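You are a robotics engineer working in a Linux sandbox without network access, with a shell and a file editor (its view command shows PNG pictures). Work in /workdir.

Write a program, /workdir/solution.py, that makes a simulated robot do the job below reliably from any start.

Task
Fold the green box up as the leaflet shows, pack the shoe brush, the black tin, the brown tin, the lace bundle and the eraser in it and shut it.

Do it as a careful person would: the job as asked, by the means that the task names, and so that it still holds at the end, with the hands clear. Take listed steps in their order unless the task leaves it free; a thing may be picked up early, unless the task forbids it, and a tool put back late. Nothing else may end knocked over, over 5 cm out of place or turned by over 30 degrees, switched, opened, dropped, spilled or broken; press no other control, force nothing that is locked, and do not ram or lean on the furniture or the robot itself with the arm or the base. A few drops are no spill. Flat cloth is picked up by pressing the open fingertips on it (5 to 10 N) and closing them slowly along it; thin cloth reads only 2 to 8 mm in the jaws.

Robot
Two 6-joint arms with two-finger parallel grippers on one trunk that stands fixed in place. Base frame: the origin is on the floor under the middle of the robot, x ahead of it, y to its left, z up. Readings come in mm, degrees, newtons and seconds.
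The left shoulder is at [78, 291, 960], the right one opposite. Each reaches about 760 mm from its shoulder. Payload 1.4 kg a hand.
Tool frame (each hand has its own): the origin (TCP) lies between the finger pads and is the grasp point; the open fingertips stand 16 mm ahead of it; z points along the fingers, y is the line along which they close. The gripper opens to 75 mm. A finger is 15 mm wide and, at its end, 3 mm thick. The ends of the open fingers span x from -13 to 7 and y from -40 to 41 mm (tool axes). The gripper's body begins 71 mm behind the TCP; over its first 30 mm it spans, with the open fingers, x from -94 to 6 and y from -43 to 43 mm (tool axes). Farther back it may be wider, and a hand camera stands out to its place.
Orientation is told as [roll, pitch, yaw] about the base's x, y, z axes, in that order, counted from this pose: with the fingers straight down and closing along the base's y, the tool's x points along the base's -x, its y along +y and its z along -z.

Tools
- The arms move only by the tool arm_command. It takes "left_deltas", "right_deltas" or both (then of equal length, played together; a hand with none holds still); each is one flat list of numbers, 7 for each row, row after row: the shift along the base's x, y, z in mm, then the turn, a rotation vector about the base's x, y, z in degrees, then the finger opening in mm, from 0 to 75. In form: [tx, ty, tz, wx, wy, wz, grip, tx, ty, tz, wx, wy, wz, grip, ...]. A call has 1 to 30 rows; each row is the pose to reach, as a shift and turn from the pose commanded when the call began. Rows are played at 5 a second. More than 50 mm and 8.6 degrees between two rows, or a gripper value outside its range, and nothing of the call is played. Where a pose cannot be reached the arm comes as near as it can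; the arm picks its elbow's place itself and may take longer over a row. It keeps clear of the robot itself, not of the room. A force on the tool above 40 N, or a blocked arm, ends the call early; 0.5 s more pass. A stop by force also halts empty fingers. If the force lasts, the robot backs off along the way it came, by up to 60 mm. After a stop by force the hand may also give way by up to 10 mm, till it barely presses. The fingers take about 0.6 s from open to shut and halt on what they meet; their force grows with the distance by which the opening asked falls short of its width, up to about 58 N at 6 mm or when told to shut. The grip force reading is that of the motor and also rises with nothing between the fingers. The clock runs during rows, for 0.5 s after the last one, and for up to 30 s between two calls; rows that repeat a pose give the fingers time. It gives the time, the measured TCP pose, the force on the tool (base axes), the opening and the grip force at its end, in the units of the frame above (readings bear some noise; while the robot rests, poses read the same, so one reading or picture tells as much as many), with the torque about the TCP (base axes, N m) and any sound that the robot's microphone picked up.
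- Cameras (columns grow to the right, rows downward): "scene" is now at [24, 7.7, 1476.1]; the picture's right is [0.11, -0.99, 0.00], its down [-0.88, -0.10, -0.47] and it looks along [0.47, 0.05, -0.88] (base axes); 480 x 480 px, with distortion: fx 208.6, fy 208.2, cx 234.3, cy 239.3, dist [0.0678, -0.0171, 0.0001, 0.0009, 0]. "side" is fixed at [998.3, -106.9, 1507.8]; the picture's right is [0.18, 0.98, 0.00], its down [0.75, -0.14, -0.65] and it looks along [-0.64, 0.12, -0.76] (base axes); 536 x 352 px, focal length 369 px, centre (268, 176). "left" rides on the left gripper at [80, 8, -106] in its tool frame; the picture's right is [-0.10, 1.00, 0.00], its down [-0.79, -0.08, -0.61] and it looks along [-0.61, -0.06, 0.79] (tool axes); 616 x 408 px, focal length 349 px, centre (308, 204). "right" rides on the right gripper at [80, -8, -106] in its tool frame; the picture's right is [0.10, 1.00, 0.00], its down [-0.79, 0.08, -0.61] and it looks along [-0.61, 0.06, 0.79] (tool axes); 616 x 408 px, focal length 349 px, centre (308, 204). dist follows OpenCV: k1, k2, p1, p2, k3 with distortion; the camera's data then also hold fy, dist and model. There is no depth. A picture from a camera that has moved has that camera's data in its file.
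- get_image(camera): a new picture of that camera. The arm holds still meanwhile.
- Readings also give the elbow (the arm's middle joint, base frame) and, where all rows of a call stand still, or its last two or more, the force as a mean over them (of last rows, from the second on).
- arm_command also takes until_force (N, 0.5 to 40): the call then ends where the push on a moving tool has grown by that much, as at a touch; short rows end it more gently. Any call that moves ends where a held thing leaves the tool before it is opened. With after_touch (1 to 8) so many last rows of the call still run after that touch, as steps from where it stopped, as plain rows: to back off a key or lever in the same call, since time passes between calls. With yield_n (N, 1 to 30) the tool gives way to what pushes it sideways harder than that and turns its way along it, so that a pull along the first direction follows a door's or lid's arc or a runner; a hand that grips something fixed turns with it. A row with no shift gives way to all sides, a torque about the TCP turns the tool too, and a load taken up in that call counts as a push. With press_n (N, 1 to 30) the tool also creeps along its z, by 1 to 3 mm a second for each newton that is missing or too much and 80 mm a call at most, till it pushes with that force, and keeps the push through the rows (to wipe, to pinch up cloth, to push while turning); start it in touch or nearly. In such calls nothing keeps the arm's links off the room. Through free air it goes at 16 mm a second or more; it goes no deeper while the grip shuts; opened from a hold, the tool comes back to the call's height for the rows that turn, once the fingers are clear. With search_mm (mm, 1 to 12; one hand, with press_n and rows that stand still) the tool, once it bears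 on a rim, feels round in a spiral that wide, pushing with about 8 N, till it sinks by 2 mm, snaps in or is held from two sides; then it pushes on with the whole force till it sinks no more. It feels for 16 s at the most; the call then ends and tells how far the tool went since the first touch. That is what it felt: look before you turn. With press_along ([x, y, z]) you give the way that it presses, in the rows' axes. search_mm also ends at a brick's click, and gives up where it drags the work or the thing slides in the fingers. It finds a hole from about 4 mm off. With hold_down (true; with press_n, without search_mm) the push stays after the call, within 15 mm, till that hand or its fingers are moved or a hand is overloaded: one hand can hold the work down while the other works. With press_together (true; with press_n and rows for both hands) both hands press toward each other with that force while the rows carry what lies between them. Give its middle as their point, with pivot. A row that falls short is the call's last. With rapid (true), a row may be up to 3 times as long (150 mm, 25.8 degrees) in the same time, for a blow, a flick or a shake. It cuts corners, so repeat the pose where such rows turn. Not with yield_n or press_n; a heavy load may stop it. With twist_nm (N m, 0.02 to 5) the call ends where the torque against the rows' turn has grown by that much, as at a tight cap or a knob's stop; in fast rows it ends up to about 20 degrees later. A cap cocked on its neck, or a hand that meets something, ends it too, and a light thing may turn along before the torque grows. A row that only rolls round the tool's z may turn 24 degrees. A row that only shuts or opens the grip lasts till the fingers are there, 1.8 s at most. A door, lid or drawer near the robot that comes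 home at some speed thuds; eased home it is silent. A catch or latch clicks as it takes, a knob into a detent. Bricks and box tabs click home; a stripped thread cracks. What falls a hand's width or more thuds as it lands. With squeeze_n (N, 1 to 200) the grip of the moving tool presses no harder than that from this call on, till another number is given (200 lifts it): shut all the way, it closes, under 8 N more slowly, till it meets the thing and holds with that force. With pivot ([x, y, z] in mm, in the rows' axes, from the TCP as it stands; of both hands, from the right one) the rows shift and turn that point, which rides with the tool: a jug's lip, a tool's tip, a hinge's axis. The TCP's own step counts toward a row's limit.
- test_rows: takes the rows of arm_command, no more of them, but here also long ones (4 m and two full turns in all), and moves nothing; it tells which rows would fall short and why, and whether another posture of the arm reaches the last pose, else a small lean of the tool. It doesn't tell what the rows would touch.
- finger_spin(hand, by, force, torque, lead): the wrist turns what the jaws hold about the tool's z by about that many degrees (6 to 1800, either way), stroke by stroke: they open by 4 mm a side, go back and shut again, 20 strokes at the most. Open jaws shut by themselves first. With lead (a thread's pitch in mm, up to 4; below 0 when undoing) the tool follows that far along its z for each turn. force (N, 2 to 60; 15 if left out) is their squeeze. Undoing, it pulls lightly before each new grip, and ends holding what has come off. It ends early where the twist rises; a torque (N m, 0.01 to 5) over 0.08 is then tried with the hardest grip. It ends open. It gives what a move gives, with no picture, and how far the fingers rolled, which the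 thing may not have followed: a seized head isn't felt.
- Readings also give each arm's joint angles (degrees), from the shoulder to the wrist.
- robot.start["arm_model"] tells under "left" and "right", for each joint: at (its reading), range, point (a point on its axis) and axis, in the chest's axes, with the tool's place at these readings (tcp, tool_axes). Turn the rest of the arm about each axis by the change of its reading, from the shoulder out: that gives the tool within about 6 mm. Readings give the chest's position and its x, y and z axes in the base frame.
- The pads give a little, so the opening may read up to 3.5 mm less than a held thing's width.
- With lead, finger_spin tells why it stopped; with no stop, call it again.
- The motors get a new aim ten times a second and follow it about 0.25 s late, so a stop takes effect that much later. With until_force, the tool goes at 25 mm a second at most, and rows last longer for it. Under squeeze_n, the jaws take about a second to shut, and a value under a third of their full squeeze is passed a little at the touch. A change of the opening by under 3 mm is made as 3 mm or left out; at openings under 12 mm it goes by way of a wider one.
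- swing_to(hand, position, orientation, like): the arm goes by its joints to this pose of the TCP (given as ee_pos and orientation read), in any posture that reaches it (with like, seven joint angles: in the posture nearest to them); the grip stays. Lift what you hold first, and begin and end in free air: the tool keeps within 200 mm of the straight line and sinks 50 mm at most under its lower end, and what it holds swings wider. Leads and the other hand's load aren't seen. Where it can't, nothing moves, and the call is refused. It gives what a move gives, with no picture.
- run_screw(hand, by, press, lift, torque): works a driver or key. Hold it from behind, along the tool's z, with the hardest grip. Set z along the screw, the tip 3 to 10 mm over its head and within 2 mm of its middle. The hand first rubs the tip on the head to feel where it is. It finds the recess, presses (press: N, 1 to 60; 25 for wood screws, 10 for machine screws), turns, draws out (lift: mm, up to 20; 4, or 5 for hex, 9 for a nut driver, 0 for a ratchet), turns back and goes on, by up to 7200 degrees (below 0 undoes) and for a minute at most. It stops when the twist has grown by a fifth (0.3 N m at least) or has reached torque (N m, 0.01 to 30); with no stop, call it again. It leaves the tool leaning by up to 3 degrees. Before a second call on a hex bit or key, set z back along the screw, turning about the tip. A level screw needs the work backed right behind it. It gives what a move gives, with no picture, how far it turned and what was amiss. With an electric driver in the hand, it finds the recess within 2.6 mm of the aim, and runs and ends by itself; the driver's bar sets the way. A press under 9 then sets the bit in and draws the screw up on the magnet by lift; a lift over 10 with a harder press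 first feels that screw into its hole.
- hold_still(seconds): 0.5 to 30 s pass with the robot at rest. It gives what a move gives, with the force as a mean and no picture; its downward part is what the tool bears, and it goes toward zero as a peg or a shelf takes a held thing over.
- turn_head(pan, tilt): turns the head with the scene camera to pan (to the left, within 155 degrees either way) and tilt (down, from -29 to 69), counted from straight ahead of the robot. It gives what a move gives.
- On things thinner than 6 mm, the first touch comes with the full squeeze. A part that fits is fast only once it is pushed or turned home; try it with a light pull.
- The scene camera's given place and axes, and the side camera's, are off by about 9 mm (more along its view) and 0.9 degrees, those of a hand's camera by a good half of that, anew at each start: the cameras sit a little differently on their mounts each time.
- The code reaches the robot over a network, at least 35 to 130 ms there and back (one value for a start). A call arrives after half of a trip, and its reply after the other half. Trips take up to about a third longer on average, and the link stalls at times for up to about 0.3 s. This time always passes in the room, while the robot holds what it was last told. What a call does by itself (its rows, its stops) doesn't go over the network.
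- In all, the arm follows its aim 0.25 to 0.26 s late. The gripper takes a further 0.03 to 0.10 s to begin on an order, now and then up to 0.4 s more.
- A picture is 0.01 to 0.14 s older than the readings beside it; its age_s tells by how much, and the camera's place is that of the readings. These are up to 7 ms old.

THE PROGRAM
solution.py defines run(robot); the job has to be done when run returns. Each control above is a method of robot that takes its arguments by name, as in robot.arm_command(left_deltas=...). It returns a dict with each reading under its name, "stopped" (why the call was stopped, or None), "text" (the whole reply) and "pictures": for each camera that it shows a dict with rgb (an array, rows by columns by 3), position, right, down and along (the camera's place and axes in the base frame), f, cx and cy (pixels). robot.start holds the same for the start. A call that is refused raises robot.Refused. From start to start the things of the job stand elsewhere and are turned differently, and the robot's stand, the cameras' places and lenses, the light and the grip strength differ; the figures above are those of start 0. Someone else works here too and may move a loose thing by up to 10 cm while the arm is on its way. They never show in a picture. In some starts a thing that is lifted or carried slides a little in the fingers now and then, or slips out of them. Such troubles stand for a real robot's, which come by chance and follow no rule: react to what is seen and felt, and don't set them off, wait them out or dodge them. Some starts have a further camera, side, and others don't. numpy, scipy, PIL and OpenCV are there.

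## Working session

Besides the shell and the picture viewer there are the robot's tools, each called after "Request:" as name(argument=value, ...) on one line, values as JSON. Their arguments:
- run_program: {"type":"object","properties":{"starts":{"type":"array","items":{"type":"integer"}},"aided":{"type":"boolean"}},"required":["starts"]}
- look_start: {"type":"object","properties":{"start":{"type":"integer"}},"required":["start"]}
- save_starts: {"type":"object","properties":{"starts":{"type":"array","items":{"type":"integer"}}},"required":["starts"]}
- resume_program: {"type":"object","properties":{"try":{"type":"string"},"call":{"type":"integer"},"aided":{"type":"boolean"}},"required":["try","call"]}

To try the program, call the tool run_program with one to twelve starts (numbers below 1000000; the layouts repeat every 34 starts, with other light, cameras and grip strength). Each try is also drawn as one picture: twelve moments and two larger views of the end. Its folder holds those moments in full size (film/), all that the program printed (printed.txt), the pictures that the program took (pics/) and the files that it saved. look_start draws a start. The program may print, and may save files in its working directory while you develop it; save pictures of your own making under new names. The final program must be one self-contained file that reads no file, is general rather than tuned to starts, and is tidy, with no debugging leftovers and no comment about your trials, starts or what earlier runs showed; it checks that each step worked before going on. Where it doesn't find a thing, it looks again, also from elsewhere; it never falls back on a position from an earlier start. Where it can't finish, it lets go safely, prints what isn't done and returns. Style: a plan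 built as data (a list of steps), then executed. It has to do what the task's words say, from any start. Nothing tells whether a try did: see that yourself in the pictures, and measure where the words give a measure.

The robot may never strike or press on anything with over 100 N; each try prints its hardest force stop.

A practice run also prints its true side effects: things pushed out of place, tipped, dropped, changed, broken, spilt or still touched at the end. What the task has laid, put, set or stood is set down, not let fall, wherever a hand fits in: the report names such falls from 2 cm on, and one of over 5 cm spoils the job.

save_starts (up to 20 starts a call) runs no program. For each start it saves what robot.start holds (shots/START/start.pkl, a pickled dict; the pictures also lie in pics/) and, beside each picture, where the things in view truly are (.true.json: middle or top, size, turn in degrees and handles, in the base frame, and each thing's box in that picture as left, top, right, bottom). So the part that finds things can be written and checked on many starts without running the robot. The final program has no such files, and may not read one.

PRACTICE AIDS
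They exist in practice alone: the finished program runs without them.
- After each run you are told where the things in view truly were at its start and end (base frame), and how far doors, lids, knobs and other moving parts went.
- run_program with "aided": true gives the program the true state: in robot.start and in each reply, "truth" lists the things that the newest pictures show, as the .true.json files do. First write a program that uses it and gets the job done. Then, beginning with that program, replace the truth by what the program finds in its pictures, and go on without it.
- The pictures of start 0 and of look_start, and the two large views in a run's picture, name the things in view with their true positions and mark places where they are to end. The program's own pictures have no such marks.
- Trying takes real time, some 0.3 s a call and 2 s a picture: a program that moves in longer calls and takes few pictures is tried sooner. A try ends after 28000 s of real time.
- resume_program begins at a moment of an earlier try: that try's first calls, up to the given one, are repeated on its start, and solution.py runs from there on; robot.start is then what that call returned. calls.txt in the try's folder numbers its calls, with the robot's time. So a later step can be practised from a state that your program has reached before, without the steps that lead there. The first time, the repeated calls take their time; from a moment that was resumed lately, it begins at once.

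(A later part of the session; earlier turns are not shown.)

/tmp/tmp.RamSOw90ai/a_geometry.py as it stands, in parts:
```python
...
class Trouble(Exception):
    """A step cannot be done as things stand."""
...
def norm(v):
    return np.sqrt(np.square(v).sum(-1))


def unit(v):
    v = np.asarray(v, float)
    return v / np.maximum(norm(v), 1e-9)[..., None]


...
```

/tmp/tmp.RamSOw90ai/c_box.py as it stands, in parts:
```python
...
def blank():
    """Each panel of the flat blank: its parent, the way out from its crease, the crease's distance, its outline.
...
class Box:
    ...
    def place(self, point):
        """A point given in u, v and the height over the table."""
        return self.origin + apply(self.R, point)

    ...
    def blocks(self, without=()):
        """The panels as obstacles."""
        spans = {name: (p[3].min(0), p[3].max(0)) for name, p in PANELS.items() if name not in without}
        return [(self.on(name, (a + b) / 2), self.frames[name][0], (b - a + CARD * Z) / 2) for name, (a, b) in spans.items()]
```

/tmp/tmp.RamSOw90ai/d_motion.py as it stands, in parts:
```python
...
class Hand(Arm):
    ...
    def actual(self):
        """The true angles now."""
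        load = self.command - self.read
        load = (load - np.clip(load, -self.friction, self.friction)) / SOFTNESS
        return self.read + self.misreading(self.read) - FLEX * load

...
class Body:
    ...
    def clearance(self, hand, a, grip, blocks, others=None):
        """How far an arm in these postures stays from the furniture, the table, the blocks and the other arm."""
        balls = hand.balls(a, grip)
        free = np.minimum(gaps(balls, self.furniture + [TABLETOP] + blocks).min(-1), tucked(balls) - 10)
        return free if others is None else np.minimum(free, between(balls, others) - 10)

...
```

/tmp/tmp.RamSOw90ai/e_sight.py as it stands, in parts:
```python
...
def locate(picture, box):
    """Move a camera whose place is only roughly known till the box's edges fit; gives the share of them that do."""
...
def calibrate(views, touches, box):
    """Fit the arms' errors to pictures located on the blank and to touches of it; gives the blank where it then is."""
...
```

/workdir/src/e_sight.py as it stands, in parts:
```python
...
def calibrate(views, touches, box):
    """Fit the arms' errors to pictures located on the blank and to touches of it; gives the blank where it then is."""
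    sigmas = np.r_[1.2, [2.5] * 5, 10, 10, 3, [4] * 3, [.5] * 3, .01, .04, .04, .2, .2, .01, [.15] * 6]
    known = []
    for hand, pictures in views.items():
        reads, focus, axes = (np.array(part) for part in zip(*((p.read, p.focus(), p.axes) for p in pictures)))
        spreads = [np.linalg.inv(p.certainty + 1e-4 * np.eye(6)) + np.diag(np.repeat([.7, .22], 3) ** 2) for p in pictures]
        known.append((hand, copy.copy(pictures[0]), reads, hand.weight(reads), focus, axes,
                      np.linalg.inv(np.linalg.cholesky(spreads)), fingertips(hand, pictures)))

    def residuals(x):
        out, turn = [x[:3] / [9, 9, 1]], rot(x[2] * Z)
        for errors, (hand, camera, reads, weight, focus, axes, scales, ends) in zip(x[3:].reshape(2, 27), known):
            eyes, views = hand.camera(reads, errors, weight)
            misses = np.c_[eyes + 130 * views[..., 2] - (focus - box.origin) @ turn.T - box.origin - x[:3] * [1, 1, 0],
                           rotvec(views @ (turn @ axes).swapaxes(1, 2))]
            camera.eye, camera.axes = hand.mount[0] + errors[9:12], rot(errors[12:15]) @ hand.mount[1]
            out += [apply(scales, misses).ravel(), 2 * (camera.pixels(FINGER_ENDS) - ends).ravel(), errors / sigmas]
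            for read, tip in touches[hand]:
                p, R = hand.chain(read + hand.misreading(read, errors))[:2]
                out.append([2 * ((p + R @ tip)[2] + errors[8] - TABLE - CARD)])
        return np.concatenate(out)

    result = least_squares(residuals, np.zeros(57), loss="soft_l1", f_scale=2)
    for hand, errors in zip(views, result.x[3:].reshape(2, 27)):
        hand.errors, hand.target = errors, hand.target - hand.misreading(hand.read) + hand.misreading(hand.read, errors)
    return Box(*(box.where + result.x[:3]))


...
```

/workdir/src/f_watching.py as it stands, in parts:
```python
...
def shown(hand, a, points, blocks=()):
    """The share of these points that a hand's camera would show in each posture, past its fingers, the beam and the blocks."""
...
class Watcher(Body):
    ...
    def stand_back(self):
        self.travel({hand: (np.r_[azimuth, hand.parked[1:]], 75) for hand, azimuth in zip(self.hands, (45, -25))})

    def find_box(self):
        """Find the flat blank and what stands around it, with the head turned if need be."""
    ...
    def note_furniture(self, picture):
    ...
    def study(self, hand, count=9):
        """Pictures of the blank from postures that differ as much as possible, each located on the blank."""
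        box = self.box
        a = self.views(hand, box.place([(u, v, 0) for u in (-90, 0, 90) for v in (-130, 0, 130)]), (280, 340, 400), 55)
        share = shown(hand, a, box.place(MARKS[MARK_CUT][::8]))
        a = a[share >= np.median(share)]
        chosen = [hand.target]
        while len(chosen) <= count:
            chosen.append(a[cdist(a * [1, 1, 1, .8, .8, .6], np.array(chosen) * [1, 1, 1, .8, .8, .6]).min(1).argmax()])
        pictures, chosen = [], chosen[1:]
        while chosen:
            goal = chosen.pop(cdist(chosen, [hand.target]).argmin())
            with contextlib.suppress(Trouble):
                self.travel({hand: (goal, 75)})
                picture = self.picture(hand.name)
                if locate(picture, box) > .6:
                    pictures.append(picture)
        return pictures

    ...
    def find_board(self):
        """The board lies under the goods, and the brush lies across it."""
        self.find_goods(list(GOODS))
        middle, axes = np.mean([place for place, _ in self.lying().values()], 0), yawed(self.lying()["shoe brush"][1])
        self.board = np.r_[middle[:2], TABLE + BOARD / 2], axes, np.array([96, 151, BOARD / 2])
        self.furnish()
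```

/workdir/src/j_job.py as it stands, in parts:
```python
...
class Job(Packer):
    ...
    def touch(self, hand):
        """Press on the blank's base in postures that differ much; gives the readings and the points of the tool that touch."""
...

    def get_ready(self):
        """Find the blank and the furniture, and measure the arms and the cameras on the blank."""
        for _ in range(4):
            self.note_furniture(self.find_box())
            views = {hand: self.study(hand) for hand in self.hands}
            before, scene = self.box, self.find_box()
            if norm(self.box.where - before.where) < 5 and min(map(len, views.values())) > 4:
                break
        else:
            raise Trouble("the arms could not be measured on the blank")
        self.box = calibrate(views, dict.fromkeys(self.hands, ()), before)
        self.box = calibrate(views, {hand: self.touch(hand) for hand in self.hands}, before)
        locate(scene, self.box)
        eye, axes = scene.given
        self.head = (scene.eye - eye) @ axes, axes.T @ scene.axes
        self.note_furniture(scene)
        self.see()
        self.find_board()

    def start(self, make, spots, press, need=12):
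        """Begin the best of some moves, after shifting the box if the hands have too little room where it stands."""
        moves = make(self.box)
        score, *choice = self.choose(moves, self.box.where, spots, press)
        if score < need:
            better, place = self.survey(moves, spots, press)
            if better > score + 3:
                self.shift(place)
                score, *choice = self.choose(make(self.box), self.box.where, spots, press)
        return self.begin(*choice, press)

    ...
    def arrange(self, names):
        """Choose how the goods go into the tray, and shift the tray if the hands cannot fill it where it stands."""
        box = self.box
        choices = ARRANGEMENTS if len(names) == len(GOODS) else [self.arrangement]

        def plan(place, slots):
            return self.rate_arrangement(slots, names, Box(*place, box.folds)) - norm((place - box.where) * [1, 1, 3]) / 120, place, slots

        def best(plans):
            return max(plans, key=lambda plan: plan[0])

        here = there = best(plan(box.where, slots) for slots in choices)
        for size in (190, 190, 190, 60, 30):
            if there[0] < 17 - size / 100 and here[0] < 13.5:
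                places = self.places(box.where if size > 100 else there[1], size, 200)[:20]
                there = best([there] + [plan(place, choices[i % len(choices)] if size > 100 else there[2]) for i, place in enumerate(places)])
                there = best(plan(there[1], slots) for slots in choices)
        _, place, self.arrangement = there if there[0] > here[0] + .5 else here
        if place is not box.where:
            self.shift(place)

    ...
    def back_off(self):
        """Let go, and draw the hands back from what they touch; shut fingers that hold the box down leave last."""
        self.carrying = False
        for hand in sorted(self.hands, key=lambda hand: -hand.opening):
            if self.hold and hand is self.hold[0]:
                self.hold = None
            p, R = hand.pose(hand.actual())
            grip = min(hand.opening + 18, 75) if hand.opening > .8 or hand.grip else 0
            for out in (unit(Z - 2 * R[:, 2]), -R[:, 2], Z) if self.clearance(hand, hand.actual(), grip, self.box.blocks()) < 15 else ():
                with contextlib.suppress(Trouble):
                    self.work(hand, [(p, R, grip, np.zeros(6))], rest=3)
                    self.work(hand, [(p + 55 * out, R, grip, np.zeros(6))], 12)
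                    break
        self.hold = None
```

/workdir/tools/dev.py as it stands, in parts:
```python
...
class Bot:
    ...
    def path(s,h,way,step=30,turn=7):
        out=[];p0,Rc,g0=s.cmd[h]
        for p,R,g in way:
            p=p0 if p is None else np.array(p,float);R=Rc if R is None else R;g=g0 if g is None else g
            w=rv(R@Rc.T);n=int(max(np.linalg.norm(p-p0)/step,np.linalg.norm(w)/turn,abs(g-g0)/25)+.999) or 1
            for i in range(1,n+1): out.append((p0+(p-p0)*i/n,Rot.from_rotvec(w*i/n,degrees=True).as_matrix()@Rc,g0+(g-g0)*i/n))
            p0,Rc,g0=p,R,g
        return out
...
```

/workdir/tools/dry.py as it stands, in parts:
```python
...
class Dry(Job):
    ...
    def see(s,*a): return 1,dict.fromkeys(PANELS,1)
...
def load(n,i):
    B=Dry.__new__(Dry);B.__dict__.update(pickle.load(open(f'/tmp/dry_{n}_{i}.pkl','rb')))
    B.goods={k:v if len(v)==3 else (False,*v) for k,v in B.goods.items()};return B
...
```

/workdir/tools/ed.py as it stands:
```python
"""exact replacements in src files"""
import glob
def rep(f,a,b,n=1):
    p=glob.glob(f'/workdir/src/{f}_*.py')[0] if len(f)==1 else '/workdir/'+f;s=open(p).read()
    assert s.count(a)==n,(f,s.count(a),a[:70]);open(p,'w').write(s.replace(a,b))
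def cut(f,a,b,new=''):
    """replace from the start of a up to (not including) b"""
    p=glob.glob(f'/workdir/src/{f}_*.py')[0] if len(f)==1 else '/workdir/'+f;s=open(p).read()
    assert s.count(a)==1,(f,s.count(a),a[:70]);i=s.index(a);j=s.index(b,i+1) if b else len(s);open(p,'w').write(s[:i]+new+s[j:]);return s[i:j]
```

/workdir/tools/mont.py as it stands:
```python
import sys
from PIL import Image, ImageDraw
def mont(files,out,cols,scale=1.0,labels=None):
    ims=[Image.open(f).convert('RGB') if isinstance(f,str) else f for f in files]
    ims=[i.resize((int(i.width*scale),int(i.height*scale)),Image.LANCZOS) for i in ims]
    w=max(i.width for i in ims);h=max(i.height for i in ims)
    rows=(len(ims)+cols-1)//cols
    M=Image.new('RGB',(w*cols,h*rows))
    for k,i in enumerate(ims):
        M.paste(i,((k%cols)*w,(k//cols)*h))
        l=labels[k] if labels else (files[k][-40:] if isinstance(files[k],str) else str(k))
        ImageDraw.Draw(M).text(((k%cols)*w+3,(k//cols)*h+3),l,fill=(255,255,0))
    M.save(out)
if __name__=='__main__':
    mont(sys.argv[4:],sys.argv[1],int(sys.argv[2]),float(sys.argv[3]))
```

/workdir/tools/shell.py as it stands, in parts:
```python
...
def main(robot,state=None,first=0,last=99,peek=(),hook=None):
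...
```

```bash
cd /workdir; cat tools/dry.py; cat tools/dv.py; cat tools/why.py; cat /tmp/p.py
```

```text
"""dry run against an ideal robot: python3 tools/dry.py START..."""
from dv import *
from fake import Fake
_act=Hand.actual
Hand.actual=lambda h: getattr(h,'target',None) if hasattr(h,'target') else _act(h)
class Dry(Job):
    def __init__(s,n):
        r=Fake(n);super().__init__(r);T=s.T=things(r.start);g=T['green box'];s.box=Box(*g['centre'][:2],g['yaw']);s.out=[]
        s.note_furniture(s.picture('scene'));s.find_board();s.stand_back()
    def find_goods(s,names):
        for n in names:
            t=s.T[n]
            if n not in s.goods: s.goods[n]=False,np.r_[t['centre'][:2],749.],t['yaw']+90*(n=='eraser')
    def spot(s,*a): return True
    def see(s,*a): return 1,dict.fromkeys(PANELS,1)
    def picture(s,n):
        r=super().picture(n)
        return r
    def grasp(s,h,g,**o): super().grasp(h,g,**o);h.opening=60 if g==50 else g or s.width
    def pinch(s,h,m,t): s.width=t-1;super().pinch(h,m,t)
    def start_side(s,n): s.width=60;super().start_side(n)
    def fetch(s,n,slot): r=super().fetch(n,slot);s.width=r[1];s.out.append(f'{r[0].name[0]}{s.transfer(n,slot,s.box,s.lying())[0]:.0f}/{np.degrees(np.arccos(-r[2][1][2,2])):.0f}');return r
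    def work(s,h,w,*a,**k):
        super().work(h,w,*a,**k)
        if k.get('rest')==4: h.opening=8.5
    def choose(s,*a): s.last=r=super().choose(*a);return r
    def begin(s,h,m,*a):
        s.out.append(f'{h.name[0] if h else "-"}{s.last[0]:.0f}');return super().begin(h,m,*a)
    def shift(s,p): s.out.append('>%d,%d,%d'%tuple(p-s.box.where));super().shift(p)
def go(n,B=None,steps=None,save=None):
    B=B or Dry(n);t00=time.process_time()
    for i,st in enumerate(PLAN):
        if steps and i not in steps: continue
        if save: pickle.dump({k:v for k,v in B.__dict__.items() if k not in('last',)},open(f'/tmp/dry_{n}_{i}.pkl','wb'))
        B.out=[];t=time.process_time()
        try:
            for k in range(3):
                if not done(B,st,0): st.action(B,st.thing);B.look(st.goal,st.loose)
        except Exception as e:
            print(f'{i}:',*B.out,'FAIL',repr(e) if not isinstance(e,Trouble) else e,B.box.where.round(),end=' ');break
        print(f'{i}:',*B.out,f'({time.process_time()-t:.0f})' if time.process_time()-t>25 else '',end='| ',flush=True)
    print('cpu',round(time.process_time()-t00),'rows',B.robot.rows//2);return B
def load(n,i):
    B=Dry.__new__(Dry);B.__dict__.update(pickle.load(open(f'/tmp/dry_{n}_{i}.pkl','rb')))
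    B.goods={k:v if len(v)==3 else (False,*v) for k,v in B.goods.items()};return B
if __name__=='__main__':
    for n in sys.argv[1:]: print(n,end=') ');go(int(n),save=True)
"""development shell: loads src/*"""
import sys,os,glob,pickle,time
sys.path.insert(0,'/workdir/tools')
for _f in sorted(glob.glob(os.environ.get('SRC','/workdir/src')+'/*.py')): exec(compile(open(_f).read(),_f,'exec'),globals())
np.set_printoptions(precision=1,suppress=True,linewidth=200)
TN={'left side':'left','right side':'right','front wall':'front','wall top':'top','inner wall':'inner','back wall':'back','left lid wing':'left wing','right lid wing':'right wing','lid flap':'tuck','tuck flap':'tuck','tuck':'tuck'}
def things(r): t=r.get('truth',[]);return {x['name']:x for x in (t['things'] if isinstance(t,dict) else t)}
def short(n): return n if ' ' not in n else ''.join(w[0] for w in n.split())
from dry import *
from mont import mont
from PIL import Image
def explain(B,moves,place,spots=None,press=0,n=4,hands=None):
    pl=np.array([place],float);rows=[]
    for m in moves:
        for h in hands or B.hands:
            p,R,g,w=m.elsewhere(pl);a=h.solve(p,R)[0];w=w[0]
            if h.room(a).min()<-130 or np.isnan(a).any(): continue
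            aim=h.aim(a,h.torques(a,w));bl=h.balls(a,g);ba=h.balls(aim,g)
            c=dict(room=3*h.room(a).min(),raim=3*h.room(aim).min(),slack=3*h.slack(a,aim).min()+8,baim=gaps(ba,[BEAM]).min()+5,beam=gaps(bl,[BEAM]).min()-5,furn=gaps(bl,B.furniture[1:]).min()-5,tuck=tucked(bl).min()-15,fit=m.fit)
            rows.append((min(c.values())-m.cost,h,m,c,bl,ba,p[0],w,a))
    for sc,h,m,c,bl,ba,p,w,a in sorted(rows,key=lambda r:-r[0])[:n]:
        J=np.minimum(a-h.low,h.high-a).min(0).argmin()+1
        print(h.name[0],[x if not isinstance(x,tuple) else [float(y) for y in x] for x in m.arguments if not isinstance(x,list) and np.ndim(x)<2],round(sc),' '.join(f'{k}={v:.0f}' for k,v in c.items() if v<30),f'J{J}',end=' ')
        if spots is not None and sc>-10:
            k=sum(m.kept<m.held);f=w[:k,:3]*[1,1,0];bx=[Box(*place,b.folds) for b in m.keys[4]][:k]
            room,balls,spot,turn=B.holds(B.other(h),spots,-press*Z-.7*f[norm(f).argmax()],bx[::-2])
            if not len(room): print('no holds');continue
            tw=75-100*abs(np.cross((p[:k]-bx[0].place(spot)[:,None])/1000,f)[...,2]+w[:k,5]).max(1)
            d=[between(balls[:,j],t[:k])-10 for j,t in enumerate((bl,ba,ba))];al=np.min([room,tw,*d],0);i=al.argmax()
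            print('holds',len(room),spot[i][:2],'room',round(room[i]),'twist',round(tw[i]),'apart',[round(x[i]) for x in d],end='')
        print()
def topview(B,boxes=(),k=2.,balls=(),side=False):
    im=np.full((int(800/k),int(1200/k),3),255,np.uint8)
    P=(lambda p:np.c_[(650-p[:,1])/k,(1400-p[:,2])/k].astype(np.int32)) if side else (lambda p:np.c_[(650-p[:,1])/k,(780-p[:,0])/k].astype(np.int32))
    for m,A,h in B.furniture+[COLUMN]:
        c=m+(np.array(list(itertools.product((-1,1),repeat=3)))*h)@A.T;cv2.polylines(im,[cv2.convexHull(P(c))],True,(150,150,150))
    c,ax=B.table;cv2.polylines(im,[P(c+np.c_[TABLE_OUTLINE,np.zeros(6)]@ax.T)],False,(0,0,255))
    for b,col in zip([B.box]+list(boxes),[(0,160,0),(255,0,0),(0,0,0),(200,0,200)]*5):
        for name,p in PANELS.items(): cv2.polylines(im,[P(b.on(name,p[3]))],True,col)
    for bs,col in zip([h.balls(h.target,h.grip) for h in B.hands]+list(balls),[(255,120,0),(0,150,255),(255,0,255),(120,120,0)]*5):
        for b,r in zip(P(bs),RADII): cv2.circle(im,tuple(b.tolist()),int(r/k),col)
    return Image.fromarray(im)
def show(B,**k): mont([topview(B,**k),topview(B,side=True,**k)],'/workdir/v/a.png',2,1,['',''])
def fail(n,i):
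    import traceback
    B=load(n,i);st=PLAN[i];B.out=[]
    try:
        for k in range(3):
            if not done(B,st,0): st.action(B,st.thing);B.look(st.goal,st.loose)
    except Trouble as e:
        tb=e.__traceback__;fr=[]
        while tb: fr.append(tb.tb_frame);tb=tb.tb_next
        print(B.out,e,'<'.join(f'{f.f_code.co_name}:{f.f_lineno}' for f in fr[:0:-1]));return B,[f.f_locals for f in fr[::-1]]
    print(B.out);return B,None
import sys;sys.path.insert(0,'/workdir/tools')
from dry import *
import __main__;__main__.Dry=Dry
for n in map(int,sys.argv[1:]): print(n,end=') ');go(n,load(n,15),steps=range(15,21))
```

```bash
cd /workdir; cat > /tmp/e.py <<'E'
import sys;sys.path.insert(0,'/workdir/tools')
from ed import *
rep('f','''        box = self.box
        a = self.views(hand, box.place([(u, v, 0) for u''','''        box = self.box
        self.stand_back()
        a = self.views(hand, box.place([(u, v, 0) for u''')
rep('f','''        while len(chosen) <= count:
''','''        while len(chosen) <= min(count, len(a)):
''')
rep('f','''        a = a[share >= np.median(share)]
''','''        a = a[share.argsort()[-max(len(a) // 2, 60):]]
''')
rep('e','''    result = least_squares(residuals, np.zeros(57), loss="soft_l1", f_scale=2)
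''','''    result = least_squares(residuals, np.zeros(57), loss="soft_l1", f_scale=2)
    if abs(result.x[3:] / np.tile(sigmas, 2)).max() > 4.5:
        raise Trouble("the measurements of the arms make no sense")
''')
cut('j','    def get_ready(self):','    def start(self, make','''    def measure(self):
        """Find the blank and the furniture, and measure the arms and the cameras on the blank."""
        self.note_furniture(self.find_box())
        views = {hand: self.study(hand) for hand in self.hands}
        before, scene = self.box, self.find_box()
        if norm(self.box.where - before.where) > 5 or min(map(len, views.values())) < 5:
            raise Trouble("the blank was not seen well, or has been moved")
        self.box = calibrate(views, dict.fromkeys(self.hands, ()), before)
        self.box = calibrate(views, {hand: self.touch(hand) for hand in self.hands}, before)
        locate(scene, self.box)
        eye, axes = scene.given
        self.head = (scene.eye - eye) @ axes, axes.T @ scene.axes
        self.note_furniture(scene)

    def get_ready(self):
        for _ in range(4):
            try:
                self.measure()
                self.see()
                return self.find_board()
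            except Trouble as trouble:
                print(f"getting ready: {trouble}")
                self.back_off()
        raise Trouble("could not get ready")

''')
rep('j','''            for out in (unit(Z - 2 * R[:, 2]), -R[:, 2], Z) if self.clearance(hand, hand.actual(), grip, self.box.blocks()) < 15 else ():
''','''            near = self.box and self.clearance(hand, hand.actual(), grip, self.box.blocks()) < 15
            for out in (unit(Z - 2 * R[:, 2]), -R[:, 2], Z) if near else ():
''')
E
./py /tmp/e.py; sed -n '/def measure/,/def start(/p' src/j_job.py | tail -18
cat > /tmp/c.py <<'E'
import sys;sys.path.insert(0,'/workdir/tools')
from dry import *
for n in range(34):
    B=Dry(n);box=B.box;o=[]
    for h in B.hands:
        a=B.views(h,box.place([(u, v, 0) for u in (-90, 0, 90) for v in (-130, 0, 130)]), (280, 340, 400), 55)
        sh=shown(h, a, box.place(MARKS[MARK_CUT][::8]));k=sh.argsort()[-max(len(a)//2,60):]
        o.append(f'{len(a)}/{sh[k].min():.2f}')
    print(n,*o,end=' | ')
E
./py /tmp/c.py; ./py - <<'E'
import sys;sys.path.insert(0,'/workdir/tools')
from shell import *
sig=np.r_[1.2, [2.5] * 5, 10, 10, 3, [4] * 3, [.5] * 3, .01, .04, .04, .2, .2, .01, [.15] * 6]
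print()
for f in sorted(glob.glob('/workdir/runs/07[0-6]*/state_0.pkl')):
    d=pickle.load(open(f,'rb'));print(f[14:25],[round(float(abs(h.errors/sig).max()),1) for h in d['hands']],end=';')
E
```

```text
        self.box = calibrate(views, {hand: self.touch(hand) for hand in self.hands}, before)
        locate(scene, self.box)
        eye, axes = scene.given
        self.head = (scene.eye - eye) @ axes, axes.T @ scene.axes
        self.note_furniture(scene)

    def get_ready(self):
        for _ in range(4):
            try:
                self.measure()
                self.see()
                return self.find_board()
            except Trouble as trouble:
                print(f"getting ready: {trouble}")
                self.back_off()
        raise Trouble("could not get ready")

    def start(self, make, spots, press, need=12):
0 1808/0.26 758/0.37 | 1 1803/0.28 962/0.35 | 2 1379/0.26 931/0.33 | 3 1737/0.28 784/0.35 | 4 1864/0.28 1163/0.35 | 5 1398/0.26 917/0.35 | 6 1205/0.26 444/0.39 | 7 1190/0.26 935/0.33 | 8 1040/0.26 540/0.37 | 9 1353/0.26 771/0.35 | 10 1155/0.28 1176/0.35 | 11 1545/0.28 715/0.37 | 12 1675/0.28 1445/0.33 | 13 1371/0.28 964/0.33 | 14 1659/0.33 2177/0.35 | 15 1353/0.26 424/0.41 | 16 1974/0.28 839/0.37 | 17 1399/0.26 1225/0.33 | 18 1298/0.26 1011/0.33 | 19 2057/0.28 857/0.39 | 20 1346/0.26 938/0.35 | 21 1564/0.26 896/0.37 | 22 2031/0.28 805/0.37 | 23 1810/0.28 606/0.37 | 24 1462/0.26 726/0.37 | 25 1706/0.28 1364/0.33 | 26 1488/0.28 1020/0.35 | 27 1958/0.28 518/0.39 | 28 1759/0.26 901/0.37 | 29 1124/0.26 616/0.37 | 30 1435/0.28 1116/0.33 | 31 2076/0.28 962/0.37 | 32 1963/0.28 622/0.39 | 33 1270/0.26 1032/0.33 | Traceback (most recent call last):
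  File "<stdin>", line 6, in <module>
EOFError: Ran out of input
```

```bash
cd /workdir; pkill xargs; pkill -f tools/dry.py; ./py - <<'E'
import sys;sys.path.insert(0,'/workdir/tools')
from shell import *
import __main__
sig=np.r_[1.2, [2.5] * 5, 10, 10, 3, [4] * 3, [.5] * 3, .01, .04, .04, .2, .2, .01, [.15] * 6]
for f in sorted(glob.glob('/workdir/runs/07[0-6]*/state_0.pkl')):
    try: d=pickle.load(open(f,'rb'));print(f[14:25],[round(float(abs(h.errors/sig).max()),1) for h in d['hands']],end=';')
    except Exception as e: print(f,e)
E
cat > solution.py <<'E'
import sys;sys.path.insert(0,'/workdir/tools')
from shell import *
def run(robot): main(robot,peek=(0,))
E
free -m
```

```text
/workdir/runs/070_start1/state_0.pkl Ran out of input
/workdir/runs/070_start12/state_0.pkl Ran out of input
/workdir/runs/070_start2/state_0.pkl Ran out of input
/workdir/runs/070_start3/state_0.pkl Ran out of input
071_start3/ [1.8, 2.9];072_start1/ [1.3, 1.5];072_start2/ [1.4, 2.0];072_start3/ [2.0, 3.1];073_start1/ [1.6, 33.6];073_start12 [1.5, 1.1];073_start2/ [1.6, 2.0];074_start12 [1.5, 1.1];075_start12 [1.5, 1.1];076_start12 [1.5, 1.1];               total        used        free      shared  buff/cache   available
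Mem:            3984         539        2812          13         868        3445
Swap:              0           0           0
```

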